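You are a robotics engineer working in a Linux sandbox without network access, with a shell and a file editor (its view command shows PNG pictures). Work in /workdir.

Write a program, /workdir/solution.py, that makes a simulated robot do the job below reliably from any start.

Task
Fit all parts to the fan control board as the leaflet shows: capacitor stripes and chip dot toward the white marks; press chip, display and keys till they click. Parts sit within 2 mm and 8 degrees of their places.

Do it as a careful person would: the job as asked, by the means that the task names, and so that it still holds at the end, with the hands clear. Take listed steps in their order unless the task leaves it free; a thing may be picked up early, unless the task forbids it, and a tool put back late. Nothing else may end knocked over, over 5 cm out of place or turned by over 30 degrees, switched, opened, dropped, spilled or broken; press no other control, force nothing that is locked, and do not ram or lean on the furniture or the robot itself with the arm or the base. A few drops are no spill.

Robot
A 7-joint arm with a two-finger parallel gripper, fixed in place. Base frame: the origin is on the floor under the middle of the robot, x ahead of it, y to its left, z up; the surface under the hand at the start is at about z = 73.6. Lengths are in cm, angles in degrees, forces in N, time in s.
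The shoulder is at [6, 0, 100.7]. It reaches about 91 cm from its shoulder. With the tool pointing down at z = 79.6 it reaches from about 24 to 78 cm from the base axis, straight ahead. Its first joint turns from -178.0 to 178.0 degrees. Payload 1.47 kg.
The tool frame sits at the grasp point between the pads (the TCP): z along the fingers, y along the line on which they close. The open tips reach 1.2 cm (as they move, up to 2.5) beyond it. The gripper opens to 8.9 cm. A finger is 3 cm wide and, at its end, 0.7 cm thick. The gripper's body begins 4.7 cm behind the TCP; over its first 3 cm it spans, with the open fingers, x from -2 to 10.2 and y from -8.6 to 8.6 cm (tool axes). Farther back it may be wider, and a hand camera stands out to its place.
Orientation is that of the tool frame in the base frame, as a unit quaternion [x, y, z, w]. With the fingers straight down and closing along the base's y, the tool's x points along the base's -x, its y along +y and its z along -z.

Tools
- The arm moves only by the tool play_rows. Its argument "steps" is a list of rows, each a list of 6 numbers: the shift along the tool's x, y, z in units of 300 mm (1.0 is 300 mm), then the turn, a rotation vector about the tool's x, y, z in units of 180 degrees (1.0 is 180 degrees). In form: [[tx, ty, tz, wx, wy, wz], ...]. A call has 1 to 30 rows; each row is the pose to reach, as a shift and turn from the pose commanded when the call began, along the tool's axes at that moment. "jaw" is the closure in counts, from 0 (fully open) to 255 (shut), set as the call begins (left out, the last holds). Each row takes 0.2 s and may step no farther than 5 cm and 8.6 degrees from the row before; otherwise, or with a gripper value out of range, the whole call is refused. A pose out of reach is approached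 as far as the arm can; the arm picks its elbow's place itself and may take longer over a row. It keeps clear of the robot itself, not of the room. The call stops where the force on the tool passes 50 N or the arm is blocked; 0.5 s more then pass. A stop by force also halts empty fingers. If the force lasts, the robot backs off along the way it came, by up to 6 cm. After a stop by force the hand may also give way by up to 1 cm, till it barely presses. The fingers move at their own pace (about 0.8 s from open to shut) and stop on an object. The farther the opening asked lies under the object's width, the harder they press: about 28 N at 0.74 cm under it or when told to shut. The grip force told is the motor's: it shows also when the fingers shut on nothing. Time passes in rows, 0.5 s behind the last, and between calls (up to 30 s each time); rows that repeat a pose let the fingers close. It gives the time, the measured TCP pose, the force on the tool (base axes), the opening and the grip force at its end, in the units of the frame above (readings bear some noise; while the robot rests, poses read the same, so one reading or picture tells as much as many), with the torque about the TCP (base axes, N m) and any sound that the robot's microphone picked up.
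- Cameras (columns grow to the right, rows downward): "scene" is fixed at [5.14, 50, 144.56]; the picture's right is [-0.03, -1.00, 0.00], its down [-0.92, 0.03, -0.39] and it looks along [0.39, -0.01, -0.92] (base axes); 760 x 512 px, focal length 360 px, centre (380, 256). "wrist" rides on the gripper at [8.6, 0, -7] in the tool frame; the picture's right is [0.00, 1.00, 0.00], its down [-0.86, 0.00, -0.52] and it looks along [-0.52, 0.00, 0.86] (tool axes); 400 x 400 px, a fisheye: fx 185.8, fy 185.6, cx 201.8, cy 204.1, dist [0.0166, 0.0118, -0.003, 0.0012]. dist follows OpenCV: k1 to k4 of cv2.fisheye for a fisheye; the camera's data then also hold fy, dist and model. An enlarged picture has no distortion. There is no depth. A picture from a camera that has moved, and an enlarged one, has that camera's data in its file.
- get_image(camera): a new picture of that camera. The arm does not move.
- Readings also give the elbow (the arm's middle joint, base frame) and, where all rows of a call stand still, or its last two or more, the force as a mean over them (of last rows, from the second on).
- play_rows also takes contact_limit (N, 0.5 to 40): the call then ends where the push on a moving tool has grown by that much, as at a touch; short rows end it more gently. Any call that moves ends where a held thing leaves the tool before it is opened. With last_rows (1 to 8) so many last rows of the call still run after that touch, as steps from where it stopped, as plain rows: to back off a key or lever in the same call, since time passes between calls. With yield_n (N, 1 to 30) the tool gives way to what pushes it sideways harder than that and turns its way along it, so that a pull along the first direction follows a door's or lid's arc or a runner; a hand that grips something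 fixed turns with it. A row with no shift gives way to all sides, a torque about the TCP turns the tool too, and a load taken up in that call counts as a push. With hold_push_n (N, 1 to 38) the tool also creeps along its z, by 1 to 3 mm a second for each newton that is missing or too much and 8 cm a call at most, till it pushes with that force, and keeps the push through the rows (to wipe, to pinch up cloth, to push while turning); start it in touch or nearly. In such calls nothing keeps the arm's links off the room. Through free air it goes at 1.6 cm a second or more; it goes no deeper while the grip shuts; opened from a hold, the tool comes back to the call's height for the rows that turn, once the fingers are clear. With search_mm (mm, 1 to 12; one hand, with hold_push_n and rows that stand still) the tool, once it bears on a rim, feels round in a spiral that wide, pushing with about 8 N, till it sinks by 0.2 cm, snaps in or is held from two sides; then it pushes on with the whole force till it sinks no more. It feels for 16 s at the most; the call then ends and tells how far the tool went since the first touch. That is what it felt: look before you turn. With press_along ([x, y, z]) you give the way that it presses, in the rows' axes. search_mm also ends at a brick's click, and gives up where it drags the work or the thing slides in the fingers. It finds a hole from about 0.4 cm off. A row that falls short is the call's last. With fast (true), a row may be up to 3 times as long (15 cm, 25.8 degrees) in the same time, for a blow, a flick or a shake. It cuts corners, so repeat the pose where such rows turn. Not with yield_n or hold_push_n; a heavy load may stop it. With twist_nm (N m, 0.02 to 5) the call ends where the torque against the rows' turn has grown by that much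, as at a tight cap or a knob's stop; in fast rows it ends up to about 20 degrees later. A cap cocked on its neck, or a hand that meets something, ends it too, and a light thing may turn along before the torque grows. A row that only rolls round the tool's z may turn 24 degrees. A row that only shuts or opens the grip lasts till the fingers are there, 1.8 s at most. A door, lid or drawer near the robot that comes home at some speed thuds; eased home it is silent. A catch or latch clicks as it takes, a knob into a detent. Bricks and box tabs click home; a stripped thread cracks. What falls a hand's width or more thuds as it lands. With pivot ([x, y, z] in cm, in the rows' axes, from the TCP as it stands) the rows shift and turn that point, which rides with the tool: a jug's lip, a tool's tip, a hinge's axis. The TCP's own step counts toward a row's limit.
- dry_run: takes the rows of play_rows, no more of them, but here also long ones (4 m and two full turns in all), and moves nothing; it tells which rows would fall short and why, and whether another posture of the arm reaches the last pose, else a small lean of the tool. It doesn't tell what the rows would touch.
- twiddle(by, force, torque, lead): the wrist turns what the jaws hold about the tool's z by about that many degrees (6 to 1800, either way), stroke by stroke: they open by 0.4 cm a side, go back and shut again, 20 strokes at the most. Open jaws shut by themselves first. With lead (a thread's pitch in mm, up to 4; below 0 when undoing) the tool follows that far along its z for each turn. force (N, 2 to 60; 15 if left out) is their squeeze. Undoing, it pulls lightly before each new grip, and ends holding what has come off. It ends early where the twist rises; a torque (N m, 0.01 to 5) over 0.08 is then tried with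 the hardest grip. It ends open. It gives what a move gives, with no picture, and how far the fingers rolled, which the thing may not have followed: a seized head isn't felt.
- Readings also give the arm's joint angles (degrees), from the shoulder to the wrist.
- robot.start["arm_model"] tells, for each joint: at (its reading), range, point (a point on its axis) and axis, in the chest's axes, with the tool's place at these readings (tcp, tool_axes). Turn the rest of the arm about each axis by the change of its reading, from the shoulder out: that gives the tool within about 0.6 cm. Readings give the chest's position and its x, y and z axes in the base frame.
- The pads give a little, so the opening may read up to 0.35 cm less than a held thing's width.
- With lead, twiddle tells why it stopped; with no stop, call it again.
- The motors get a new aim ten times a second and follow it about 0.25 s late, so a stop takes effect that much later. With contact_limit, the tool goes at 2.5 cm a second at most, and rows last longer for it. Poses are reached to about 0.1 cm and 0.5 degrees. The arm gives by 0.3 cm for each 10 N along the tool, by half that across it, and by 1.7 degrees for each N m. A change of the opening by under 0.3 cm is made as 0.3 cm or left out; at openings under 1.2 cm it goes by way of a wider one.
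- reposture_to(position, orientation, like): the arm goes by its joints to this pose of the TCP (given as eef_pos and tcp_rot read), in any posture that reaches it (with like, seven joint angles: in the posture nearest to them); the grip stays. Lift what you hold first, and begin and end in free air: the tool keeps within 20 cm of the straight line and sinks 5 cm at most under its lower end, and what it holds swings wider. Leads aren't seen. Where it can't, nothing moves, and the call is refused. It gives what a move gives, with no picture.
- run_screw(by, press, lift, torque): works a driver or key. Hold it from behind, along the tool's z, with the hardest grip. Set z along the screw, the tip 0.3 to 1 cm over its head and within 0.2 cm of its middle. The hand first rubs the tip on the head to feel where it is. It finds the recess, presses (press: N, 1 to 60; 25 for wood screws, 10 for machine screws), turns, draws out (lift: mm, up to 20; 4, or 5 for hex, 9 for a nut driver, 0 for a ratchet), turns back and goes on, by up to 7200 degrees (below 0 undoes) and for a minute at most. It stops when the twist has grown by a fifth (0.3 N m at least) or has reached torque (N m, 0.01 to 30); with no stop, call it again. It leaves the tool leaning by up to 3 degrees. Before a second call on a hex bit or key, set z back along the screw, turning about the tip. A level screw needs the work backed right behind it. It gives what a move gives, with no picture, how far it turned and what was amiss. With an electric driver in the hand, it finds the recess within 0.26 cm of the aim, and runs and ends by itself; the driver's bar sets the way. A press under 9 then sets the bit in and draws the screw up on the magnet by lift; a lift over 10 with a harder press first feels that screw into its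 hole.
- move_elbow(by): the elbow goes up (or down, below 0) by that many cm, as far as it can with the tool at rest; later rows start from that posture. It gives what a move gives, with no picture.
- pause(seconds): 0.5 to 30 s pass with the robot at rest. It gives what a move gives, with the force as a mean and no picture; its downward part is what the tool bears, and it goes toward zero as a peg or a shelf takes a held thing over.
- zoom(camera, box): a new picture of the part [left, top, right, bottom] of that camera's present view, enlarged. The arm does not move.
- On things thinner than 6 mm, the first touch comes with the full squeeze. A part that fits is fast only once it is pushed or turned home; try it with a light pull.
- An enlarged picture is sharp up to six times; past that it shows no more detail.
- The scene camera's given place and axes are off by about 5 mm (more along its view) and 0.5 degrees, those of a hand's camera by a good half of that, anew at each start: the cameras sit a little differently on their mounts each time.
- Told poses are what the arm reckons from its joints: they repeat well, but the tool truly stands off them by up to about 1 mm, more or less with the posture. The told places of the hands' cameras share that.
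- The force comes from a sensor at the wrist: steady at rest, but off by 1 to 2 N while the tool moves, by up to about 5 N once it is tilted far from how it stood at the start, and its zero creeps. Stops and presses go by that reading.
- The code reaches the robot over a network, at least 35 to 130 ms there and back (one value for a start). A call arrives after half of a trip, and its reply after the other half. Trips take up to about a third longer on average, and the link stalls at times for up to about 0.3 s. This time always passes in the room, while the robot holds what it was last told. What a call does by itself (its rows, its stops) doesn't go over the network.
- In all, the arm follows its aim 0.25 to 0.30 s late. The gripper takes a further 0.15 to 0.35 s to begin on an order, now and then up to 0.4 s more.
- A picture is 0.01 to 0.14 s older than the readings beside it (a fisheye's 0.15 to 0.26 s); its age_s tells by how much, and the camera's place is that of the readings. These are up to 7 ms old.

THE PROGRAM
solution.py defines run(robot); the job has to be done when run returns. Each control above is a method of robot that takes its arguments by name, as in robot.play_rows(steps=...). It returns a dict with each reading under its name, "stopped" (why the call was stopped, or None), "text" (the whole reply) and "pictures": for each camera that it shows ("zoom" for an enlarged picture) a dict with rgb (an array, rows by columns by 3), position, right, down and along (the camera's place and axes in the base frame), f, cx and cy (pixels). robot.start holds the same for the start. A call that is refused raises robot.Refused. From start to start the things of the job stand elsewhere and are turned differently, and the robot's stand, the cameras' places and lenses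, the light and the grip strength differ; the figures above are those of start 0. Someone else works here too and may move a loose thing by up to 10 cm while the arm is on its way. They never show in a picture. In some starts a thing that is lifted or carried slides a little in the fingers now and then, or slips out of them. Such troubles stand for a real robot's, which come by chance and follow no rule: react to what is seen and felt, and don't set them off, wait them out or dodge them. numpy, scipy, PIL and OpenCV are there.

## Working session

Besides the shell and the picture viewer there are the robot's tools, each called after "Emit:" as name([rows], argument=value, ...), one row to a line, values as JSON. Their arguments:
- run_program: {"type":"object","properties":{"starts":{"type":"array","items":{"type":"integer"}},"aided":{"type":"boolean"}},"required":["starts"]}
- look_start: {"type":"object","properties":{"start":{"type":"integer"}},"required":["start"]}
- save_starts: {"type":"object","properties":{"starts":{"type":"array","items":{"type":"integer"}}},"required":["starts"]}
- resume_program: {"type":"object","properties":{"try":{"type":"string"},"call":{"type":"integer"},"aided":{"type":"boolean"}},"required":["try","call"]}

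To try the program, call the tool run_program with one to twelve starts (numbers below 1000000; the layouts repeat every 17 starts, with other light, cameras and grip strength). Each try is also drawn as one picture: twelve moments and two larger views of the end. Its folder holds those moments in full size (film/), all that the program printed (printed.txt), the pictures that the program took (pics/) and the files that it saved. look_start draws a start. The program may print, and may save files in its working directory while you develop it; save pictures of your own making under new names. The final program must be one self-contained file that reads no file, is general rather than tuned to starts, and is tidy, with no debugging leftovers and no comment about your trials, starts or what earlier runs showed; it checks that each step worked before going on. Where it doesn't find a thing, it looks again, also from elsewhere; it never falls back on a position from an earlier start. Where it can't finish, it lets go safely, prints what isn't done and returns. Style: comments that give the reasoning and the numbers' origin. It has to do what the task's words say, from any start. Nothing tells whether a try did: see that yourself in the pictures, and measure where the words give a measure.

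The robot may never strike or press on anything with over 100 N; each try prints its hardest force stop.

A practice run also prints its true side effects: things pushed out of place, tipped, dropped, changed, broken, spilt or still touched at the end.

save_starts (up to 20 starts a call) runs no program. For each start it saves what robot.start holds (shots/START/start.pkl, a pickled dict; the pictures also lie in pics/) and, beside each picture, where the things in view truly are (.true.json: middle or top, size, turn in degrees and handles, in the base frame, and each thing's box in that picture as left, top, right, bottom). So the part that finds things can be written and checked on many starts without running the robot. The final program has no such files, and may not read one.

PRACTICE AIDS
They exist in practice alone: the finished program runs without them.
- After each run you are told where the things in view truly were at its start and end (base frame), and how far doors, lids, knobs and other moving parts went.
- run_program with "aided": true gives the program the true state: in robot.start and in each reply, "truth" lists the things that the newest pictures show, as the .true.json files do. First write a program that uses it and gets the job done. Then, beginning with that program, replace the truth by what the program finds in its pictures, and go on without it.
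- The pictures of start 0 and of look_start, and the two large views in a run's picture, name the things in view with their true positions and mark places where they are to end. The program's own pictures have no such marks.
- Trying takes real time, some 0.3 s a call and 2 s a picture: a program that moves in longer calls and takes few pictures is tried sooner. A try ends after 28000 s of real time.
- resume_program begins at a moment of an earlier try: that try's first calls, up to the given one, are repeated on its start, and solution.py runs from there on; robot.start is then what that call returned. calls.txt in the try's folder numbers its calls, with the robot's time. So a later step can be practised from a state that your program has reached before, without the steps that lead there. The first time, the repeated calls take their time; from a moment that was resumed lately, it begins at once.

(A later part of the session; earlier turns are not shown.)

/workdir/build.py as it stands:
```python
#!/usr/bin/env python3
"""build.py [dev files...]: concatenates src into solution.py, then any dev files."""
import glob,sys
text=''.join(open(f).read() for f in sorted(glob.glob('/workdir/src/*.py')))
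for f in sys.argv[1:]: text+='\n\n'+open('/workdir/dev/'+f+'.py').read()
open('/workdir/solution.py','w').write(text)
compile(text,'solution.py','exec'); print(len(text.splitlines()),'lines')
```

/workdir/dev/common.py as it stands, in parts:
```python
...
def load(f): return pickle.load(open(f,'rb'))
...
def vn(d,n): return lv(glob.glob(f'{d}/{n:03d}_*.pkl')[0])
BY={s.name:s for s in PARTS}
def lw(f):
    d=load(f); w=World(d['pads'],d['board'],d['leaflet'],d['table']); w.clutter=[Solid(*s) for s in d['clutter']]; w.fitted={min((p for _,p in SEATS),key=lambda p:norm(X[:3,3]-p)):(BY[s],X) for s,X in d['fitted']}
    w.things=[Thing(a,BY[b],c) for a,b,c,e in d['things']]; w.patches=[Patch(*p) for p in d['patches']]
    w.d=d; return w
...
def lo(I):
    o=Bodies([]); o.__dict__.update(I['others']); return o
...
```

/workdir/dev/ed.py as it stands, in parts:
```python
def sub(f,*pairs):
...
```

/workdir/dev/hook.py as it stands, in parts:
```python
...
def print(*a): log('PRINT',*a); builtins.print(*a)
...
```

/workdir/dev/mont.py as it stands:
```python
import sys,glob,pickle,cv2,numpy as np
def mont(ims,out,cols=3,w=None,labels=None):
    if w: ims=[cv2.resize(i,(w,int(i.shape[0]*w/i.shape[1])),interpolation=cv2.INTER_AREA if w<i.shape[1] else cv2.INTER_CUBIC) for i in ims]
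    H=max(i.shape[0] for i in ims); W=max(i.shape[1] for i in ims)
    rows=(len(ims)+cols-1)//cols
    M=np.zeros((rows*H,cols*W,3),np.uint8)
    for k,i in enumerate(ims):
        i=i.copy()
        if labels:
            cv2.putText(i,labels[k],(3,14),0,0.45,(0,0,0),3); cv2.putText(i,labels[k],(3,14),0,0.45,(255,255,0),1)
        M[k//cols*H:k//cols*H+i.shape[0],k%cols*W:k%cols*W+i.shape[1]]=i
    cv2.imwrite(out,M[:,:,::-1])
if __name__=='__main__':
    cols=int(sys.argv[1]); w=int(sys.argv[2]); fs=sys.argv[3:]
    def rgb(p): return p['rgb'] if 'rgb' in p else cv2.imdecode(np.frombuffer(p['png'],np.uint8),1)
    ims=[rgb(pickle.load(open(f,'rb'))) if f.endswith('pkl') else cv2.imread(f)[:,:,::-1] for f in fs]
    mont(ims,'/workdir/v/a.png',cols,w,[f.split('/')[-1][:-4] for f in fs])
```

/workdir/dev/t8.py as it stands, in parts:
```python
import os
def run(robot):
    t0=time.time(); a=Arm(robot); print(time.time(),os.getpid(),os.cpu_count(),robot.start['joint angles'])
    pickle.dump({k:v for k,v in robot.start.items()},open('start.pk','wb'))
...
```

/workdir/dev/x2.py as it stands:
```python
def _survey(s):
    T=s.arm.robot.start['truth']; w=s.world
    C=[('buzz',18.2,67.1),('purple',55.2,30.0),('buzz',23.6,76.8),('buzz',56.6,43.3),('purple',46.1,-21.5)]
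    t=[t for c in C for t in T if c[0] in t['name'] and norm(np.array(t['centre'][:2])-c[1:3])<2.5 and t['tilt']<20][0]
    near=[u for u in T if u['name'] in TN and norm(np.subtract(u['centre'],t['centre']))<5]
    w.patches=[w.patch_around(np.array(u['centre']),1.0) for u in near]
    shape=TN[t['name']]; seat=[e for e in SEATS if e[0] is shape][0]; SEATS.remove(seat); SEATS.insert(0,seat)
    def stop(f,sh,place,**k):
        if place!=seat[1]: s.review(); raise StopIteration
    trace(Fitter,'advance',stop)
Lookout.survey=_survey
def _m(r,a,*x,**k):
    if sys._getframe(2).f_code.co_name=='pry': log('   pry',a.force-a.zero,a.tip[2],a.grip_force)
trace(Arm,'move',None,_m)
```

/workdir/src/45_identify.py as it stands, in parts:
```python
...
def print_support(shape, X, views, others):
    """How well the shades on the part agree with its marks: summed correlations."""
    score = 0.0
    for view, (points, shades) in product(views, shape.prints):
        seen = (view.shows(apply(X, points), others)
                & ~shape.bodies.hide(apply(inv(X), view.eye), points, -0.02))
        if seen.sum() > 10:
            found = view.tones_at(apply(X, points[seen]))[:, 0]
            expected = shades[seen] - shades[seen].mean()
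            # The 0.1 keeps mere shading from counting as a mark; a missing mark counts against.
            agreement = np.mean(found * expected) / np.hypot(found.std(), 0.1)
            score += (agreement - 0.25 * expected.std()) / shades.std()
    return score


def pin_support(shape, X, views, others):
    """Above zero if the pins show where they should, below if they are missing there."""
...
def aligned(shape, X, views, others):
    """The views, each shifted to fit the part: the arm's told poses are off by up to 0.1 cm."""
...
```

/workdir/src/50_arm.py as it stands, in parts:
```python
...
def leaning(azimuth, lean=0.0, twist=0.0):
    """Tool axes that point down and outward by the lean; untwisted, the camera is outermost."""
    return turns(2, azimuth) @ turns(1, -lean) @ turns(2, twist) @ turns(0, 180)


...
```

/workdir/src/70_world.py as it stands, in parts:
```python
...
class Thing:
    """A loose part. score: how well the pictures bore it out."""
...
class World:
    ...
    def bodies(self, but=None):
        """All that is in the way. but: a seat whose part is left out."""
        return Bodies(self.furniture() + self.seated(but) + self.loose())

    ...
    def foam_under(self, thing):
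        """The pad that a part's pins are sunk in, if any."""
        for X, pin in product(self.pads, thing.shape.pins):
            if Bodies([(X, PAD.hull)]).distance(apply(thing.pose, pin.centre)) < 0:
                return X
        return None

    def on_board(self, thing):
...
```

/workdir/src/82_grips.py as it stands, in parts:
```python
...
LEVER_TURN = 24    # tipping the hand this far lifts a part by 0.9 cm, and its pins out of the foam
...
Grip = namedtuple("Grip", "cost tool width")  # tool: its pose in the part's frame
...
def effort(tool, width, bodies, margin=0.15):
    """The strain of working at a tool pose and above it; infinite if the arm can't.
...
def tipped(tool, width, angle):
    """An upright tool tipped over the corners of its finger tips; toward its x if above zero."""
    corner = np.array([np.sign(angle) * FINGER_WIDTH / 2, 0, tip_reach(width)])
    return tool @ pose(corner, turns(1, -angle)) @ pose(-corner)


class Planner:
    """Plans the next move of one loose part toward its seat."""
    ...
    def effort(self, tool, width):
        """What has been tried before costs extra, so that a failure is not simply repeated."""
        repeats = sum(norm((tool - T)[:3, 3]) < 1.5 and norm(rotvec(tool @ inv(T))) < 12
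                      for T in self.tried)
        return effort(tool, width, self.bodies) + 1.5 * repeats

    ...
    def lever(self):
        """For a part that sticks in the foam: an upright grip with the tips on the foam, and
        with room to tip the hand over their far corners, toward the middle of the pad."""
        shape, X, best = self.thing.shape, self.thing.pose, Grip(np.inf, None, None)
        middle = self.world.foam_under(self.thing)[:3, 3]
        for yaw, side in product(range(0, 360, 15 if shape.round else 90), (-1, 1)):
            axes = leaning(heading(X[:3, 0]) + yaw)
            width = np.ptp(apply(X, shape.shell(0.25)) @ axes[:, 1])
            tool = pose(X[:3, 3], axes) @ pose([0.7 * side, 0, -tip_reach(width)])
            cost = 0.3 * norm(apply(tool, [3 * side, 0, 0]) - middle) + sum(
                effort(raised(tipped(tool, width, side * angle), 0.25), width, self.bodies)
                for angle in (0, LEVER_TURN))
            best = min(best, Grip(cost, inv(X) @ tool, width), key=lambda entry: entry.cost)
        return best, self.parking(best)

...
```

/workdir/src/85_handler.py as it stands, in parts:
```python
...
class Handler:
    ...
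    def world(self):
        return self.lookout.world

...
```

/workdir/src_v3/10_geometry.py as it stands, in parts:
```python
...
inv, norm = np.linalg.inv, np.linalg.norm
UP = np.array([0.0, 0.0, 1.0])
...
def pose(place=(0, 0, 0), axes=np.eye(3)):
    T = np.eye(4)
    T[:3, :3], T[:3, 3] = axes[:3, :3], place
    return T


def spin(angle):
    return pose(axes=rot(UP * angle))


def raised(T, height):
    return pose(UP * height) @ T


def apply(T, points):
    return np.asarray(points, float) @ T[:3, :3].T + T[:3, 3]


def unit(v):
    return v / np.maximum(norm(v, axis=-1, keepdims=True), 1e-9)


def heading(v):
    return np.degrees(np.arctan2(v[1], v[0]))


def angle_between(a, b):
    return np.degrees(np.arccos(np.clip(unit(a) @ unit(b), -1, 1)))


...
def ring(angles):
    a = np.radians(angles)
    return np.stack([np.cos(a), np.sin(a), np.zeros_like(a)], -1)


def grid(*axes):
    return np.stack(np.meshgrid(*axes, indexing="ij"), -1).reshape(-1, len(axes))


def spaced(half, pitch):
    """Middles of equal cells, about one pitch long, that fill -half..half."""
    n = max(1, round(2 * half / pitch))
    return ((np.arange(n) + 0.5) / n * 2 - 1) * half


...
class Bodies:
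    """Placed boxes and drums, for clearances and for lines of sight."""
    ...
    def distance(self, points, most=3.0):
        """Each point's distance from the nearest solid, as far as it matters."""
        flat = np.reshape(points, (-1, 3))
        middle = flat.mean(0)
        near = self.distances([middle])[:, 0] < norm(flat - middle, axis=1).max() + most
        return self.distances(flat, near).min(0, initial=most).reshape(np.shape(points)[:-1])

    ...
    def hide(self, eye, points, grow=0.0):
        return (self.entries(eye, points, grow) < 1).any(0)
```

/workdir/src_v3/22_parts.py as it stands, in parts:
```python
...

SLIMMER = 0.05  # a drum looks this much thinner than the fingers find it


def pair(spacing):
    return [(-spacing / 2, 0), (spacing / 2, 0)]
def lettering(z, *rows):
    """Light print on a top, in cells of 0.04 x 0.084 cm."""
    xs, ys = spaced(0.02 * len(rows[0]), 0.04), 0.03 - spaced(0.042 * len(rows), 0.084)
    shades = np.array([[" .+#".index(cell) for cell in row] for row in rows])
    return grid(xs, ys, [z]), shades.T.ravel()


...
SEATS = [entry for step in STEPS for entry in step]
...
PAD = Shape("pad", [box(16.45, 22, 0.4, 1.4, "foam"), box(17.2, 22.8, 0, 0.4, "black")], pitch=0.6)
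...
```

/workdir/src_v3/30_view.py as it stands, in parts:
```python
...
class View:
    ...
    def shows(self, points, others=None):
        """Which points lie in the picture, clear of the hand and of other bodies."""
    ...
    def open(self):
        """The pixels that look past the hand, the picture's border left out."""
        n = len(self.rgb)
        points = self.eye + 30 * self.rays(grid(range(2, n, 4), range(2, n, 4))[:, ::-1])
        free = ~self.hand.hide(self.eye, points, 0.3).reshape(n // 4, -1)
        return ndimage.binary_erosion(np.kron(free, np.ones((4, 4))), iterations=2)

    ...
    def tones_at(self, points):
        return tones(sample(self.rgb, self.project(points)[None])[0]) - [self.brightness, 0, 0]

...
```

View /workdir/v/a.png

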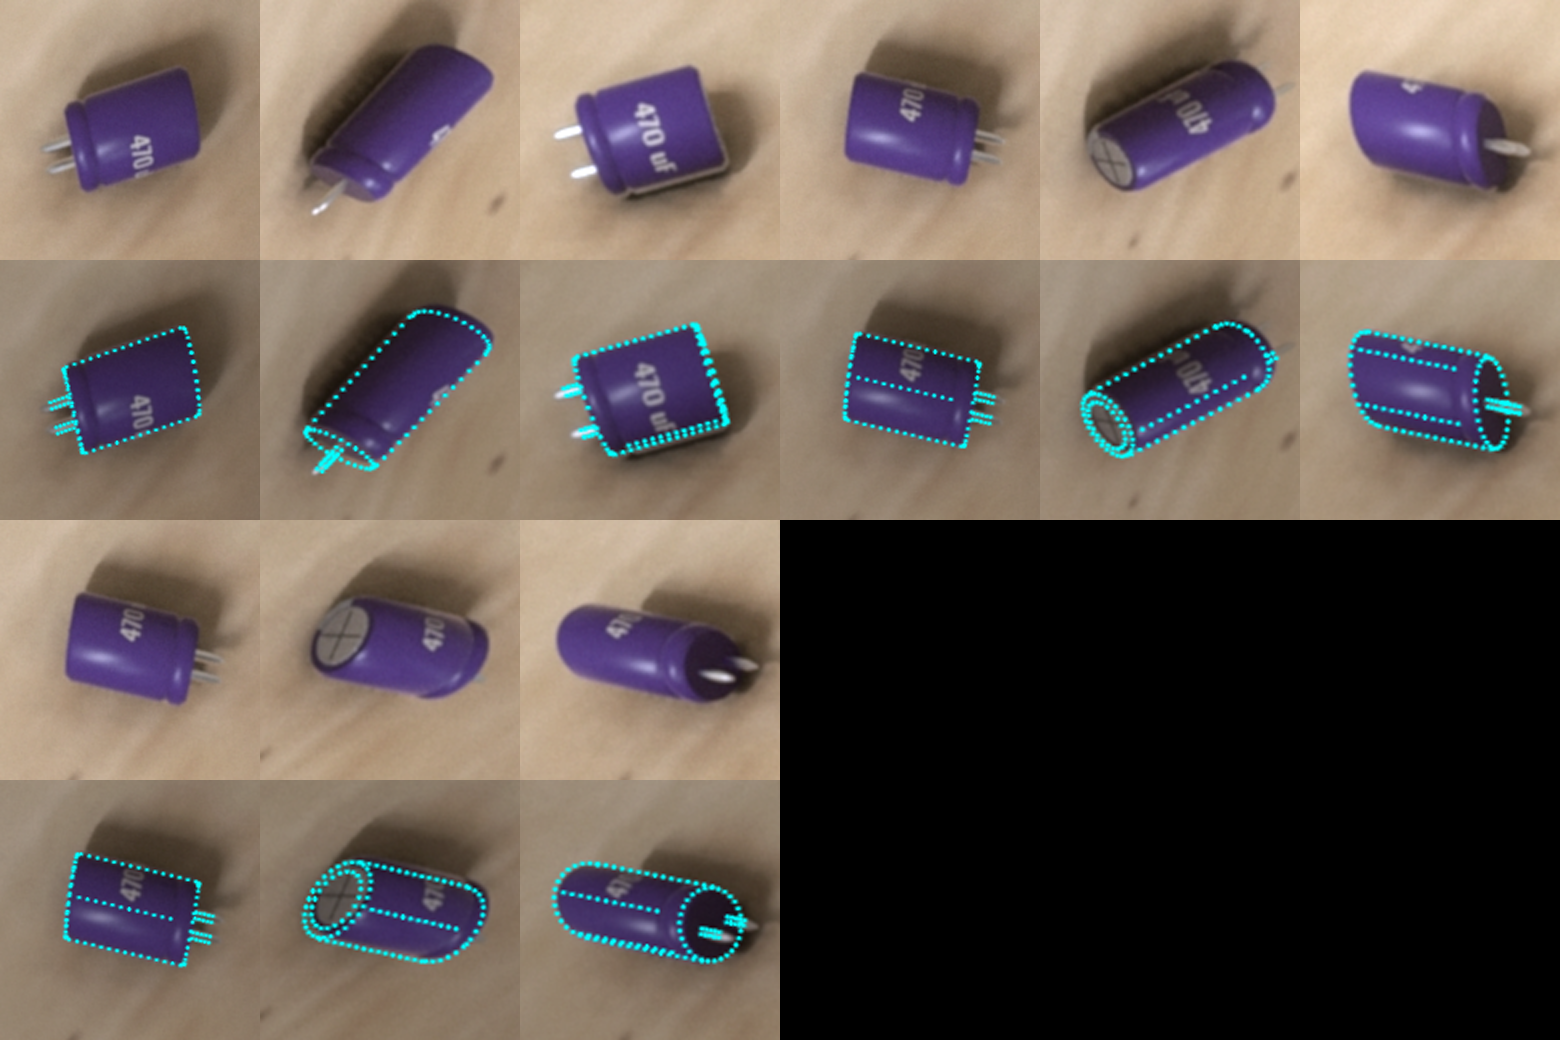

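```bash
cd /workdir/dev; cat > t3.py <<'E'
from common import *
import random
C=[]
for f in sorted(glob.glob('../runs/0[12]*/i*.pk')):
    I=load(f)
    if I['m'][1] in('purple capacitor','brown capacitor') and I['m'][0]>.4: C.append((f,I))
print(len(C))
def one(a):
    f,I=a; d=os.path.dirname(f); sc,n,X,cl=I['m']; sh=BY[n]; o=lo(I)
    try: V=aligned(sh,X,[vn(d,k) for k in I['views']],o)
    except Exception as e: return ''
    P,S=sh.prints[0]; out=f"{f[8:]:32s} {n[:3]} {sc:.2f} {int(cl)} t{angle_between(X[:3,2],UP):3.0f} xz{X[2,0]:5.2f}"
    for Y in X,X@spin(180):
        A=[];B=[]
        for v in V:
            seen=v.shows(apply(Y,P),o)&~sh.bodies.hide(apply(inv(Y),v.eye),P,-.02)
            t=v.tones_at(apply(Y,P)); A.append(t[seen&S]); B.append(t[seen&~S])
        A=np.vstack(A);B=np.vstack(B)
        out+=f" | {print_support(sh,Y,V,o):5.2f} n{len(A):3d} {np.median(A,0).round(2) if len(A) else ''} {np.median(B,0).round(2)}"
    return out
with Pool(2) as p: R=p.map(one,C)
print('\n'.join([r for r in R if 't 90' in r or 't 89' in r][:40])); print('\n'.join([r for r in R if 't  0' in r][::8]))
E
python3 t3.py; sed -n 1,141p ../src/30_view.py | grep -n "def tones" -A12
```

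```text
46
020_start1/i062_3_45.pk          bro 0.61 1 t 90 xz 0.56 |  1.93 n172 [-0.13  0.01 -0.01] [-1.02  0.25 -0.09] | -0.52 n 58 [-1.61  0.25 -0.12] [-0.72  0.13 -0.06]
020_start2/i082_3_144.pk         bro 0.62 1 t 90 xz-0.76 |  0.55 n 46 [-0.37  0.06 -0.07] [-1.02  0.17 -0.18] |  0.35 n180 [-0.93  0.17 -0.13] [-1.04  0.16 -0.19]
020_start2/i252_3_489.pk         bro 0.61 1 t 90 xz-1.00 |  0.38 n 36 [-0.46  0.06 -0.1 ] [-0.98  0.19 -0.2 ] | -1.09 n180 [-0.99  0.21 -0.16] [-0.92  0.18 -0.21]
021_start12/i096_3_103.pk        bro 0.62 1 t 90 xz 0.36 |  1.31 n147 [-0.13  0.11 -0.06] [-0.65  0.22 -0.09] | -0.54 n 88 [-0.6   0.22 -0.13] [-0.53  0.2  -0.07]
021_start14/i085_3_126.pk        bro 0.62 1 t 90 xz-0.50 |  0.89 n 71 [-0.32  0.11 -0.11] [-0.88  0.24 -0.12] | -0.88 n156 [-0.92  0.25 -0.12] [-0.78  0.21 -0.12]
021_start14/i223_3_616.pk        bro 0.62 1 t 90 xz-0.71 |  0.77 n 56 [-0.31  0.1  -0.1 ] [-0.9   0.24 -0.12] | -0.74 n172 [-0.89  0.24 -0.09] [-0.82  0.21 -0.13]
021_start14/i245_3_616.pk        bro 0.66 1 t 90 xz 0.05 |  1.94 n123 [-0.11  0.08 -0.07] [-1.12  0.25 -0.13] | -1.16 n117 [-1.22  0.24 -0.17] [-0.9  0.2 -0.1]
021_start18/i068_3_19.pk         bro 0.51 1 t 90 xz 0.52 |  1.59 n166 [-0.14  0.05 -0.09] [-0.98  0.21 -0.17] | -0.43 n 60 [-1.    0.17 -0.15] [-0.61  0.16 -0.13]
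021_start18/i276_3_616.pk        bro 0.50 1 t 90 xz 0.41 |  1.22 n157 [-0.    0.04 -0.01] [-0.63  0.16 -0.12] | -0.81 n 85 [-0.41  0.15 -0.12] [-0.38  0.14 -0.09]
021_start18/i282_3_616.pk        bro 0.45 1 t 90 xz 0.65 |  0.98 n169 [-0.05  0.06 -0.06] [-0.63  0.17 -0.13] | -0.43 n 60 [-0.41  0.14 -0.13] [-0.41  0.15 -0.1 ]
021_start18/i282_6_616.pk        bro 0.60 1 t 90 xz 0.57 |  4.01 n341 [ 0.02  0.04 -0.03] [-0.78  0.19 -0.14] | -1.44 n122 [-0.82  0.2  -0.18] [-0.41  0.15 -0.09]
021_start4/i126_3_97.pk          bro 0.42 1 t 90 xz 0.36 |  1.77 n167 [ 0.28  0.02 -0.14] [-0.89  0.18 -0.31] | -1.39 n 70 [-1.    0.17 -0.41] [-0.54  0.13 -0.24]
021_start4/i126_6_97.pk          bro 0.54 1 t 90 xz 0.52 |  4.64 n349 [ 0.26  0.02 -0.13] [-0.88  0.17 -0.31] | -1.48 n108 [-0.94  0.15 -0.36] [-0.55  0.13 -0.25]
021_start4/i248_3_616.pk         bro 0.55 1 t 90 xz 0.41 |  2.09 n152 [ 0.2  -0.01 -0.04] [-0.86  0.14 -0.27] | -0.85 n 81 [-1.06  0.16 -0.32] [-0.62  0.09 -0.18]
024_start13/i034_3_616.pk        pur 0.67 1 t 90 xz-0.78 | -0.90 n 56 [-0.71  0.16  0.03] [-0.65  0.2   0.25] | -1.44 n186 [-0.75  0.22  0.24] [-0.64  0.18  0.22]
024_start13/i040_3_616.pk        pur 0.43 0 t 90 xz 0.84 |  0.20 n180 [-0.54  0.19  0.39] [-0.64  0.17  0.15] |  0.04 n 48 [-0.41  0.08 -0.03] [-0.59  0.19  0.21]
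024_start13/i040_6_616.pk        pur 0.45 0 t 90 xz 0.84 |  0.54 n360 [-0.53  0.2   0.45] [-0.66  0.19  0.17] |  0.42 n 84 [-0.41  0.07 -0.03] [-0.6   0.2   0.24]
019_start9/i063_3_85.pk          bro 0.62 1 t  0 xz 0.00 |  3.00 n151 [ 0.23 -0.01  0.02] [-1.01  0.34 -0.05] | -0.54 n176 [-1.03  0.36 -0.04] [-0.97  0.32 -0.02]
020_start2/i076_3_48.pk          pur 0.65 1 t  0 xz-0.00 |  2.86 n174 [0.25 0.01 0.02] [-0.52  0.35  0.54] |  0.25 n174 [-0.49  0.35  0.55] [-0.5   0.32  0.48]
021_start18/i083_3_56.pk         pur 0.57 1 t  0 xz-0.00 |  2.66 n181 [0.23 0.01 0.03] [-0.49  0.42  0.65] |  0.24 n174 [-0.48  0.41  0.71] [-0.46  0.35  0.55]
34:def tones(rgb):
35-    """Log brightness, log red/green and log blue/green: shade changes only the first."""
36-    r, g, b = np.moveaxis(np.log(np.asarray(rgb, np.float32) + 12), -1, 0)
37-    return np.stack([(r + g + b) / 3, r - g, b - g], -1)
38-
39-
40-class View:
41-    """A white-balanced picture, its camera, and the hand that blocks part of it."""
42-
43-    # Brightness and two colour differences; the latter weigh more, as shadows lack them.
44-    OPPONENT = np.array([[0.33, 0.34, 0.33], [1.0, -1.0, 0.0], [-0.4, -0.4, 0.8]], np.float32)
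45-
46-    def __init__(self, rgb, lens, camera, hand, valid=None):
--
111:    def tones_at(self, points):
112-        return tones(sample(self.rgb, self.project(points)[None])[0]) - [self.brightness, 0, 0]
113-
114-    @cached_property
115-    def slopes(self):
116-        """Entries xx, xy and yy of the colour gradient's outer product."""
117-        image = blur(self.rgb @ self.OPPONENT.T, 0.8)
118-        dx, dy = (cv2.Scharr(image, cv2.CV_32F, *way, scale=1 / 32) for way in ((1, 0), (0, 1)))
119-        return np.stack([(dx * dx).sum(2), (dx * dy).sum(2), (dy * dy).sum(2)], -1)
120-
121-    @cached_property
122-    def grain(self):
123-        """The gradient that noise and plain texture give."""
```

```bash
cd /workdir/dev; cat > t4.py <<'E'
from common import *
C=[]
for f in sorted(glob.glob('../runs/0[12]*/i*.pk')):
    I=load(f)
    if I['m'][1] in('purple capacitor','brown capacitor') and I['m'][0]>.4: C.append((f,I))
def ps(shape,X,views,others,floor):
    score = 0.0
    for view, (k,(points, shades)) in product(views, enumerate(shape.prints)):
        if k==0 and floor is None: continue
        seen = (view.shows(apply(X, points), others) & ~shape.bodies.hide(apply(inv(X), view.eye), points, -0.02))
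        if seen.sum() > 10:
            found = view.tones_at(apply(X, points[seen]))[:, 0]
            expected = shades[seen] - shades[seen].mean()
            agreement = np.mean(found * expected) / np.hypot(found.std(), floor if k==0 else .1)
            score += (agreement - 0.25 * expected.std()) / shades.std()
    return score
def stripe(shape,X,views,others):
    angles=spaced(180,4); out=ring(angles); score=0
    for view in views:
        points=apply(X,out*(shape.half[0]-.025)+UP*shape.height*np.array([.3,.45,.8])[:,None,None])
        facing=np.clip(out@X[:3,:3].T@unit(view.eye-X[:3,3])-.2,0,.3)*view.shows(points[1],others)
        if facing.any():
            t=np.median([view.tones_at(p)[:,0] for p in points],0)
            light=np.clip((t-np.percentile(t[facing>0],20))/.6,0,1)
            score+=((light-.55)*facing)[np.abs(angles)<shape.stripe].mean()/.3*2
    return score
def one(a):
    f,I=a; d=os.path.dirname(f); sc,n,X,cl=I['m']; sh=BY[n]; o=lo(I)
    if '024_start13/i040' in f: X=X@spin(180)
    V=aligned(sh,X,[vn(d,k) for k in I['views']],o)
    out=f"{f[8:]:30s} {n[:3]} t{angle_between(X[:3,2],UP):3.0f} xz{X[2,0]:5.2f}"
    R=np.arange(-180,180,6); Ys=[X@spin(r) for r in R]; pin=np.array([pin_support(sh,Y,V,o) for Y in Ys])
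    for m in [[ps(sh,Y,V,o,fl) for Y in Ys] for fl in(.1,.35)]+[[ps(sh,Y,V,o,None)+stripe(sh,Y,V,o) for Y in Ys]]:
        m=pin+m; out+=f" | {R[m.argmax()]:4d} {m[abs(R)<15].max()-m[abs(R)>15].max():5.2f} {m[abs(R)<15].max()-m[abs(R)>90].max():5.2f}"
    return out
with Pool(2) as p: R=p.map(one,C)
print('\n'.join([r for r in R if 't  0' not in r])); print('\n'.join([r for r in R if 't  0' in r][::3]))
E
time python3 t4.py
```

```text
019_start9/i075_3_145.pk       bro t 93 xz 0.03 |    0  0.34  2.32 |  -12  0.24  1.74 |    0  0.36  0.36
019_start9/i084_3_44.pk        pur t180 xz 0.00 | -150 -0.38 -0.38 | -144 -0.28 -0.28 |  -18 -0.03  0.16
020_start1/i062_3_45.pk        bro t 90 xz 0.56 |    0  1.80  2.46 |    0  1.68  1.94 |    0  1.58  1.58
020_start2/i082_3_144.pk       bro t 90 xz-0.76 |    0  0.20  0.20 |    0  0.25  0.25 |    0  0.55  0.66
020_start2/i246_3_489.pk       bro t180 xz 0.00 |  162 -0.22 -0.22 |  162 -0.21 -0.21 |  162 -0.28 -0.28
020_start2/i252_3_489.pk       bro t 90 xz-1.00 |   -6  1.32  1.32 |   -6  1.12  1.12 |   -6  0.69  0.69
021_start12/i096_3_103.pk      bro t 90 xz 0.36 |    0  1.67  1.77 |    0  1.20  1.20 |    0  1.48  1.48
021_start14/i085_3_126.pk      bro t 90 xz-0.50 |    0  1.54  1.78 |    0  1.34  1.34 |    0  1.43  1.69
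021_start14/i223_3_616.pk      bro t 90 xz-0.71 |    0  1.51  1.51 |    0  1.20  1.20 |    0  1.39  1.56
021_start14/i229_6_616.pk      bro t176 xz 0.05 |    6  1.75  3.55 |    0  1.65  2.51 |    0  1.80  3.10
021_start14/i245_3_616.pk      bro t 90 xz 0.05 |    0  1.58  3.10 |    0  1.43  2.42 |    0  1.26  1.50
021_start18/i068_3_19.pk       bro t 90 xz 0.52 |    0  1.90  1.91 |    0  1.39  1.39 |   -6  1.41  1.41
021_start18/i276_3_616.pk      bro t 90 xz 0.41 |   -6  0.55  1.83 |   -6  0.45  1.33 |   -6  0.49  1.07
021_start18/i282_3_616.pk      bro t 90 xz 0.65 |    6  0.45  1.30 |    0  0.46  0.83 |    0  0.56  0.98
021_start18/i282_6_616.pk      bro t 90 xz 0.57 |    0  2.56  5.36 |    0  2.23  4.18 |    0  2.48  3.46
021_start4/i126_3_97.pk        bro t 90 xz 0.36 |   -6  0.96  2.97 |   -6  0.91  2.51 |  -12  0.76  1.79
021_start4/i126_6_97.pk        bro t 90 xz 0.52 |    0  3.23  6.12 |    0  3.08  5.16 |    0  3.53  3.69
021_start4/i248_3_616.pk       bro t 90 xz 0.41 |    0  1.92  2.94 |    0  1.82  2.43 |    0  1.72  1.75
024_start13/i027_3_80.pk       pur t  4 xz 0.01 |    6  2.30  2.40 |    6  1.68  1.68 |    6  0.57  0.57
024_start13/i034_3_616.pk      pur t 90 xz-0.78 |    6  0.45  0.45 |    6  0.46  0.46 |    6  0.92  0.92
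024_start13/i040_3_616.pk      pur t 90 xz-0.84 | -180 -0.15 -0.15 |    0  0.21  0.21 |    0  0.08  0.08
024_start13/i040_6_616.pk      pur t 90 xz-0.84 | -180 -0.11 -0.11 |    0  0.51  0.51 |    0  0.55  0.55
019_start9/i063_3_85.pk        bro t  0 xz 0.00 |    0  2.72  3.53 |    0  2.61  2.95 |    0  0.29  0.29
020_start1/i068_3_65.pk        bro t  0 xz-0.00 |    0  2.94  3.06 |    0  2.45  2.55 |    0  0.54  0.54
020_start2/i066_3_72.pk        bro t  0 xz-0.00 |    0  2.83  3.34 |    0  2.55  2.76 |    0  0.47  0.47
021_start12/i077_3_83.pk       bro t  0 xz-0.00 |    0  2.54  3.50 |    0  2.43  2.91 |    0  0.41  0.41
021_start14/i055_3_51.pk       pur t  0 xz 0.00 |    0  2.59  2.59 |    0  1.85  1.85 | -180 -0.09 -0.09
021_start18/i072_3_86.pk       bro t  0 xz 0.00 |    0  2.80  3.27 |    0  2.68  2.76 |    0  0.42  0.42
021_start4/i049_3_43.pk        pur t  0 xz-0.00 |    0  2.53  2.53 |    0  1.78  1.78 |    0  0.29  0.29
024_start10/i016_3_80.pk       bro t  0 xz 0.00 |    0  2.63  3.25 |    0  2.38  2.71 |    0  0.62  0.62
real	0m20.897s
user	0m38.912s
sys	0m0.503s
```

```bash
cd /workdir; cat src/80_lookout.py; grep -n "prints" src/*.py
```

```text
# ---------------------------------------------------------------------------
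# Looking around
# ---------------------------------------------------------------------------

TABLE_HEIGHT = 73.6  # as the robot's description gives it; good to about 1 cm
BARE_SPOT = (1.3, 3.6, 0)  # the transformer's place, the last on the board to be filled
HALVES = (-6, 0, 0), (6, 0, 0)  # of the board


class Lookout:
    """Moves the camera about and keeps the world up to date."""

    def __init__(self, arm, eyes):
        self.arm, self.eyes = arm, eyes
        self.world, self.calibrated = None, False
        self.lost_at = None  # where a part that has gone missing was last

    def expect_at(self, point, also=()):
        """A part that is no longer known is first looked for here."""
        self.lost_at, self.world.patches = point, [self.world.patch_around(point, 2.8), *also]

    def go(self, tool):
        self.arm.travel(tool, self.world.obstacles() if self.world else Bodies([STAND]))

    def visit(self, tool):
        """Goes to a viewpoint, if there is one and a way to it; tells whether it got there."""
        try:
            if tool is not None:
                self.go(tool)
            return tool is not None
        except NoWay:
            return False

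    def station(self, eye, point, **choices):
        return self.visit(self.eyes.vantage(eye, point, self.world.bodies(), **choices))

    def wide_views(self, azimuths):
        """From 34 cm over the table and close to the robot, the hand is clear of everything."""
        here = azimuth_of(self.arm.tool[:3, 3])
        return [self.eyes.zoom([50, 0, 350, 300])
                for azimuth in sorted(azimuths, reverse=bool(here > np.mean(azimuths)))
                if any(self.visit(pose([*(SHOULDER + reach * ring(azimuth))[:2], TABLE_HEIGHT + 34],
                                       leaning(azimuth, 33))) for reach in (38, 43))]

    def find_furniture(self):
        height = self.world.table[2, 3] if self.world else TABLE_HEIGHT
        views = self.wide_views([-15, 30, 75])
        try:
            found = find_furniture(views, height)
        except Trouble:
            found = find_furniture(views + self.wide_views([-45, 10, 50, 100]), height)
        world = self.world = self.world or World(*found)
        world.pads, board, world.leaflet, world.table = found
        world.board = same_way(board, world.board)
        world.set_height(height if self.calibrated else world.board[2, 3] - BOARD_HEIGHT)

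    def board_views(self):
        return [self.eyes.look(apply(self.world.board, half), 6.0) for half in HALVES]

    def sight_holes(self, views):
        """Aligns the board to the holes that the views of its halves show; gives these sightings."""
        world = self.world
        found = [find_holes(view, apply(world.board, half), 8.0) for view, half in zip(views, HALVES)]
        yaws = np.add.outer([0] if world.fitted else [0, 180], np.arange(-3, 3.1, 0.5)).ravel()
        board, count = align_holes(world.board, np.vstack(found), 2.0, yaws)
        if count < 4:
            return []
        world.board = settle_board(board, np.vstack(found))
        matches = [match_holes(board, holes, 0.24) for holes in found]
        return [(view, view.project(holes[near]), HOLES[which])
                for view, holes, (near, which) in zip(views, found, matches)]

    def locate_board(self):
        """Finds the board from above, also if it was moved; gives the sightings of its holes.

        Once these are nearly all filled, its edges have to do.
        """
        world = self.world
        for x in (0, 0, -6, 6):
            if self.station(apply(world.board, [x, 0, 22]), world.board[:3, 3]):
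                views = self.board_views()
                sightings = self.sight_holes(views)
                if sightings:
                    return sightings
                board, support = trace_board(world.board, views, Bodies(world.seated()))
                if world.fitted and support > 0.69:  # it scores 0.8, and 0.6 if slid along an edge
                    world.board = board
                    return []
            if self.station(apply(world.board, [x, 0, 36]), world.board[:3, 3]):
                views = [self.eyes.look(world.board[:3, 3], 28)]
                board = find_board(views, raised(world.board, -BOARD_HEIGHT))
                world.board = same_way(board, world.board)
                world.set_height(world.table[2, 3])
        raise Trouble("the board cannot be made out")

    def track_board(self, spot, held=(), reach=0.7):
        """Corrects the board's pose by the open holes that are in sight near a spot on it.

        Tells whether it still stands about where it stood.
        """
        world, arm = self.world, self.arm
        camera = arm.tool @ MOUNT
        holes = apply(world.board, HOLES)
        screens = Bodies([(world.board, BOARD.hull), *world.seated(), *held,
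                          (arm.tool, sum(hand_solids(arm.width)[:2], []))])
        ways = holes - camera[:3, 3]
        holes = holes[~screens.hide(camera[:3, 3], holes + 0.25 * UP, 0.2)
                      & (angle_between(ways, camera[:3, 2]) < 48) & (angle_between(ways, -UP) < 62)]
        target = apply(world.board, [*spot[:2], 0])
        if len(holes) > 1:
            nearest = holes[norm(holes - target, axis=1).argmin()]
            holes = holes[norm(holes - nearest, axis=1) < 6]
            centre = (holes.min(0) + holes.max(0)) / 2
            half = norm(holes - centre, axis=1).max() + 1.2
            found = find_holes(self.eyes.look(centre, half), centre, half + 1)
            board, count = align_holes(world.board, found, reach, (0, -1.5, 1.5, -3, 3))
            if count >= max(2, 0.3 * len(holes), 0.7 * len(found)):
                world.board = settle_board(board, found)
                return True
        return False

    def feel_height(self):
        """Sets all heights by touching the bare board with the shut fingers."""
        arm, spot = self.arm, apply(self.world.board, BARE_SPOT)
        self.go(pose(spot + UP * (tip_reach(0) + 3), leaning(azimuth_of(spot))))
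        if not self.track_board(BARE_SPOT, reach=1.3):
            raise Trouble("the board is not where it was seen")
        arm.set_width(0)
        arm.shift(-1.8 * UP)
        touched, height = arm.touch(-2.7 * UP), arm.tip[2]
        arm.shift(5 * UP)
        arm.set_width(FULL_WIDTH)
        if not touched:
            raise Trouble("the fingers did not meet the board")
        self.world.set_height(height - BOARD_HEIGHT)

    def calibrate(self):
        """Finds the board exactly, the camera's mounting error and its colour cast."""
        world, sightings = self.world, []
        first = self.locate_board()
        world.board = resect_board(first, world.board)
        world.set_height(world.board[2, 3] - BOARD_HEIGHT)
        self.feel_height()
        # Turning the hand parts the camera's offset from the board's; two heights give its tilt.
        for twist, x, height in ((-150, 3, 18), (-75, -4, 27), (0, 4, 18), (75, 4, 27), (150, -3, 18)):
            if self.station(apply(world.board, [x, 0, height]), world.board[:3, 3], twists=[twist]):
                sightings += self.sight_holes(self.board_views())
        if len(sightings) < 6:
            raise Trouble("too few views of the board's holes")
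        error, world.board = adjust_camera(sightings, world.board)
        self.eyes.error = self.eyes.error @ error
        whites = []
        for view, _, _ in sightings:
            view.set_camera(view.camera @ error)
            marks = apply(world.board, WHITE_MARKS)
            whites.append(sample(view.rgb, view.project(marks)[None])[0][view.shows(marks)])
        whites = np.vstack(whites)
        # The darkest marks are those least likely to be burnt out.
        white = np.median(whites[whites.sum(1) <= np.percentile(whites.sum(1), 30)], 0)
        self.eyes.gains *= white.mean() / white
        self.calibrated = True

    def scan(self, y):
        """Views of the table at about 10 pixels per cm, from a row of stations over it."""
        bench, views = bench_frame(self.world.pads), []
        for x in np.arange(-40, 41, 20) * (1 if apply(inv(bench), self.arm.tip)[0] < 0 else -1):
            for back in (0, 8, 16):
                if self.station(apply(bench, [x, y - back, 38]), apply(bench, [x, y + 22, 0])):
                    views += [self.eyes.zoom([u, v, u + 105, v + 105])
                              for u, v in product((52, 148, 244), (50, 146))]
                    break
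        return views

    def survey(self, rows=(0,)):
        """Maps what lies about. Parts that still lie where they lay stay known."""
        world = self.world
        ahead = azimuth_of(world.board[:3, 3])
        world.clutter = find_clutter(self.wide_views([ahead - 30, ahead + 5, ahead + 40]), world)
        views = [view for y in rows for view in self.scan(y)]
        slack = [1, 1, 0.01, 0.01, 0.01, 3]
        world.pads = [refine(PAD, X, views, slack, reach=0.4) for X in world.pads]
        world.leaflet = refine(LEAFLET, world.leaflet, views, slack, reach=0.6)
        world.set_height(world.table[2, 3])
        patches = find_patches(views, world, on_board=self.lost_at is not None)
        world.things = [thing for thing in world.things if any(
            norm((patch.cells - thing.centre)[:, :2], axis=1).min() < 0.5 for patch in patches)]
        centre, spread = (world.board[:3, 3], 50) if self.lost_at is None else (self.lost_at, 20)
        world.patches = sorted(
            (rest for patch in patches for rest in patch.apart_from(world.things)),
            key=lambda p: -p.strength / (1 + (norm((p.centre - centre)[:2]) / spread) ** 4))[:45]

    def close_views(self, patch, others=(), turned=0):
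        """Views of a patch from above and from two sides, and of other patches on the way."""
        point, bodies = patch.centre, self.world.bodies()
        probes = point + ring(np.arange(0, 360, 60)) * 0.6 * patch.radius
        ways = [UP] + [UP * np.cos(np.radians(tilt)) + side * np.sin(np.radians(tilt))
                       for tilt in (20, 30, 42)
                       for side in ring(azimuth_of(point) + turned + np.arange(0, 360, 30))]
        hidden = [bodies.hide(point + 21 * way, probes, -0.1).mean() for way in ways]
        views, used = {p: [] for p in (patch, *others)}, []

        def merit(k):
            apart = min([angle_between(ways[k], way) for way in used], default=0)
            spread = sum(angle_between(ways[k], way) for way in used)
            return apart + 0.3 * spread - 0.3 * angle_between(ways[k], UP) - 80 * hidden[k]

        for _ in range(3):
            for k, distance in product(sorted(range(len(ways)), key=merit, reverse=True), (21, 28)):
                tool = self.eyes.vantage(point + distance * ways[k], point, bodies)
                if self.visit(tool):
                    used.append(ways[k])
                    for p in views:
                        if self.eyes.frames(tool, p.centre):
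                            views[p].append(self.eyes.look(p.centre, p.radius + 1.3))
                    break
        return views

    def inspect(self, patch, others=()):
        """Looks closely at a patch, and at others near it, and notes the parts found there."""
        world = self.world
        shapes = list(dict(world.open_seats()))
        for place, views in self.close_views(patch, others).items():
            if place is not patch and len(views) < 3:
                continue
            world.patches = [p for p in world.patches if p is not place]
            floors = [(height, height > world.table[2, 3] + 1)
                      for height in np.unique(place.cells[:, 2].round(3))]
            rests = place.apart_from(world.things) if views else []
            while rests:
                rest = rests.pop()
                match = identify(views, rest.cells, floors, world.bodies(), shapes)
                doubtful = match.score < SURE or not match.way_is_clear
                if doubtful and match.score > 0.8 * LIKELY and len(views) < 4:
                    views += self.close_views(rest, turned=75)[rest]
                    match = identify(views, rest.cells, floors, world.bodies(), shapes)
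                thing = Thing(*match[:3])
                if match.score > LIKELY and Bodies(world.loose() + world.seated()).distance(thing.centre) > 0:
                    world.things.append(thing)
                    rests = rest.apart_from(world.things) if rest.strength else []

    def review(self):
        """Looks over the fitted parts. Those that don't stand right, even on a closer look,
        count as loose again."""
        world, views = self.world, []
        self.locate_board()
        for x in (-7, 7):
            if self.station(apply(world.board, [x, 0, 24]), apply(world.board, [x / 2, 0, 0])):
                views += [self.eyes.look(apply(world.board, [spot, 0, 1]), 6.5)
                          for spot in (x, -x / 4)]
        for place, (shape, seat) in list(world.fitted.items()):
            X, others = world.board @ seat, world.bodies(but=seat)
            patch = world.patch_around(X[:3, 3], 1.0)
            if not (stands_right(shape, X, views, others)
                    or stands_right(shape, X, self.close_views(patch)[patch], others)):
                del world.fitted[place]
                self.expect_at(X[:3, 3], world.patches)

    def find(self, shape):
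        """A loose part of a shape. All others are identified too, as they may be in the way."""
        world = self.world
        for rows in ((), (0,), (-15, 0, 18)):
            if rows:
                self.find_furniture()
                self.locate_board()
                self.survey(rows)
            while world.patches and world.missing():
                likely = world.patches[:world.missing() + 2]
                patch = min(likely[:world.missing()], key=lambda p: norm(p.centre - self.arm.tip))
                world.patches.remove(patch)
                self.inspect(patch, [p for p in likely if 0 < norm(p.centre - patch.centre) < 6])
            things = [thing for thing in world.things if thing.shape is shape]
            if things:
                world.patches = []
                # One on the board goes first, then a lying one, as it needs more room to go in.
                return min(things, key=lambda thing: (
                    not world.on_board(thing), thing.score < SURE, thing.pose[2, 2] > 0.9))
        raise NotFound("it is nowhere in sight")
src/20_models.py:32:    def __init__(self, name, solids, pins=(), discs=(), lines=(), prints=(), stripe=0,
src/20_models.py:35:        prints: points and their shades, for marks that tell which way round the part is.
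src/20_models.py:43:        self.prints, self.stripe, self.period = prints, stripe, period
src/22_parts.py:31:                 prints=[(sleeve, np.abs(heading(sleeve.T)) < stripe), (top, cross)])
src/22_parts.py:37:    return Shape("chip", [body], discs=[(-1.45, 0.24)], prints=[(ends, ends[:, 0] < 0)],
src/22_parts.py:54:                 prints=[(underside, norm(underside, axis=1) > 0.3)])
src/22_parts.py:69:    period=360, prints=[lettering(1.55, "   ... ....   .. ..    ..  ...     ..   ",
src/22_parts.py:92:    prints=[lettering(2.8, "    .++.  .++.  .++.   .+  +.        .+. .+++.   .+. .+.   ",
src/45_identify.py:48:    for view, (points, shades) in product(views, shape.prints):
```

```bash
cd /workdir/dev; cat ed.py; cat > e1.py <<'E'
from ed import sub
sub('70','''        """The pad that a part's pins are sunk in, if any."""
        for X, pin in product(self.pads, thing.shape.pins):
            if Bodies([(X, PAD.hull)]).distance(apply(thing.pose, pin.centre)) < 0:
                return X
        return None
''','''        """The pad that a part's pins may be sunk in, if any."""
        pads = [X for X in self.pads if Bodies([(X, PAD.hull)]).distance(thing.pose[:3, 3]) < 2]
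        return pads[0] if pads and thing.shape.pins and thing.pose[2, 2] > 0.8 else None
''')
sub('82','''        """For a part that sticks in the foam: an upright grip with the tips on the foam, and
        with room to tip the hand over their far corners, toward the middle of the pad."""
        shape, X, best = self.thing.shape, self.thing.pose, Grip(np.inf, None, None)
        middle = self.world.foam_under(self.thing)[:3, 3]
        for yaw, side in product(range(0, 360, 15 if shape.round else 90), (-1, 1)):
            axes = leaning(heading(X[:3, 0]) + yaw)
''','''        """For a part that sticks in the foam: an upright grip with the tips on the foam, and
        with room to tip the hand over their far corners.

        It is tipped along the slits, as pins jam across them, and toward the middle of the pad.
        """
        shape, X, best = self.thing.shape, self.thing.pose, Grip(np.inf, None, None)
        pad = self.world.foam_under(self.thing)
        for yaw, side in product(range(0, 360, 15 if shape.round else 90), (-1, 1)):
            axes = leaning(heading((pad if shape.round else X)[:3, 0]) + yaw)
''','''            cost = 0.3 * norm(apply(tool, [3 * side, 0, 0]) - middle) + sum(
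                effort(raised(tipped(tool, width, side * angle), 0.25), width, self.bodies)
                for angle in (0, LEVER_TURN))
''','''            cost = (8 * abs(axes[:, 0] @ pad[:3, 1]) + 0.3 * norm(apply(inv(pad) @ tool, [3 * side, 0, 0]))
                    + sum(effort(raised(tipped(tool, width, side * angle), 0.25), width, self.bodies)
                          for angle in (0, LEVER_TURN)))
''')
sub('22','''SLIMMER = 0.05  # a drum looks this much thinner than the fingers find it
''','''SLIMMER = 0.05  # a drum looks this much thinner than the fingers find it
# Points on a part and their shades. A contrast under faint may be mere shading or a highlight.
Print = namedtuple("Print", "points shades faint", defaults=[0.1])
''','return grid(xs, ys, [z]), shades.T.ravel()','return Print(grid(xs, ys, [z]), shades.T.ravel())',
'prints=[(sleeve, np.abs(heading(sleeve.T)) < stripe), (top, cross)]','prints=[Print(sleeve, np.abs(heading(sleeve.T)) < stripe, 0.35), Print(top, cross)]',
'prints=[(ends,','prints=[Print(ends,','prints=[(underside,','prints=[Print(underside,')
sub('45','for view, (points, shades) in product','for view, (points, shades, faint) in product',
'''            # The 0.1 keeps mere shading from counting as a mark; a missing mark counts against.
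            agreement = np.mean(found * expected) / np.hypot(found.std(), 0.1)
            score += (agreement - 0.25 * expected.std()) / shades.std()
''','''            agreement = np.mean(found * expected) / np.hypot(found.std(), faint)
            score += (agreement - 0.25 * expected.std()) / shades.std()  # a missing mark counts against
''')
sub('20','prints: points and their shades, for marks that tell','prints: marks that tell')
E
python3 e1.py; sed -i 's/^def _survey(s):/_osv=Lookout.survey\ndef _survey(s,*a):\n    if a: return _osv(s,*a)/' x2.py; cat x2.py; grep -n "truly\|yellow" ../runs/024_start12/printed.txt | head -3; sed -n 70,90p ../runs/024_start5/calls.txt | cut -c1-200
```

```text
def sub(f,*pairs):
    import glob
    f=glob.glob('/workdir/src/'+f+'*')[0] if f[0].isdigit() else '/workdir/'+f
    s=open(f).read()
    for a,b in zip(pairs[::2],pairs[1::2]):
        if '...>' in a:
            h,t=a.split('...>'); assert s.count(h)==1,(f,h,s.count(h)); i=s.index(h); j=s.index(t,i+len(h))+len(t) if t else len(s); s=s[:i]+b+s[j:]
        else:
            assert s.count(a)==1,(f,a,s.count(a)); s=s.replace(a,b)
    open(f,'w').write(s)
_osv=Lookout.survey
def _survey(s,*a):
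    if a: return _osv(s,*a)
    T=s.arm.robot.start['truth']; w=s.world
    C=[('buzz',18.2,67.1),('purple',55.2,30.0),('buzz',23.6,76.8),('buzz',56.6,43.3),('purple',46.1,-21.5)]
    t=[t for c in C for t in T if c[0] in t['name'] and norm(np.array(t['centre'][:2])-c[1:3])<2.5 and t['tilt']<20][0]
    near=[u for u in T if u['name'] in TN and norm(np.subtract(u['centre'],t['centre']))<5]
    w.patches=[w.patch_around(np.array(u['centre']),1.0) for u in near]
    shape=TN[t['name']]; seat=[e for e in SEATS if e[0] is shape][0]; SEATS.remove(seat); SEATS.insert(0,seat)
    def stop(f,sh,place,**k):
        if place!=seat[1]: s.review(); raise StopIteration
    trace(Fitter,'advance',stop)
Lookout.survey=_survey
def _m(r,a,*x,**k):
    if sys._getframe(2).f_code.co_name=='pry': log('   pry',a.force-a.zero,a.tip[2],a.grip_force)
trace(Arm,'move',None,_m)
70 94.9 s play_rows
71 96.5 s play_rows
72 98.1 s play_rows
73 99.5 s play_rows
74 100.7 s play_rows
75 101.9 s play_rows
76 103.1 s play_rows
77 104.4 s play_rows
78 105.6 s play_rows
79 106.8 s play_rows
80 108.2 s play_rows
81 109.5 s play_rows
82 110.7 s play_rows
83 112.3 s play_rows
84 113.6 s pause
85 115.2 s play_rows
86 116.7 s play_rows
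87 118.5 s play_rows
88 120.1 s play_rows
89 121.4 s pause
90 122.9 s reposture_to
```

```bash
cd /workdir; python3 - <<'E'
s=open('dev/x2.py').read()
s=s.replace("    t=[t for c in C","    import os\n    if os.getcwd().endswith('start29'): C=[('yellow',57.3,29)]\n    t=[t for c in C")
open('dev/x2.py','w').write(s)
E
python3 build.py hook x2; cd dev; cat > t5.py <<'E'
from common import *
for f in ['../runs/024_start12/p0052.pk','../runs/024_start5/p0051.pk','../runs/024_start10/p0062.pk','../runs/024_start13/p0078.pk']:
    w=lw(f); n,X=w.d['thing']; sh=BY[n]; t=Thing(.6,sh,X); P=w.foam_under(t)
    g,Y=Planner(w,t,[p for s,p in SEATS if s is sh][0]).lever(); T=inv(P)@X@g.tool
    print(f,g.cost,T[:3,0],T[:3,3],apply(inv(P),X[:3,3]))
E
python3 t5.py
```

```text
2768 lines
../runs/024_start12/p0052.pk 3.391439651293857 [-1.  0. -0.] [-7.905  7.916  3.92 ] [-8.605  7.916  1.392]
../runs/024_start5/p0051.pk 3.0851863089288964 [-1. -0. -0.] [-3.128  8.245  3.983] [-3.828  8.245  1.454]
../runs/024_start10/p0062.pk 1.914226032751482 [ 1. -0. -0.] [-1.567  3.179  3.925] [-2.267  3.179  1.404]
../runs/024_start13/p0078.pk 1.8538169763120134 [ 1.  0. -0.] [-1.391  2.676  3.887] [-2.091  2.676  1.364]
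```

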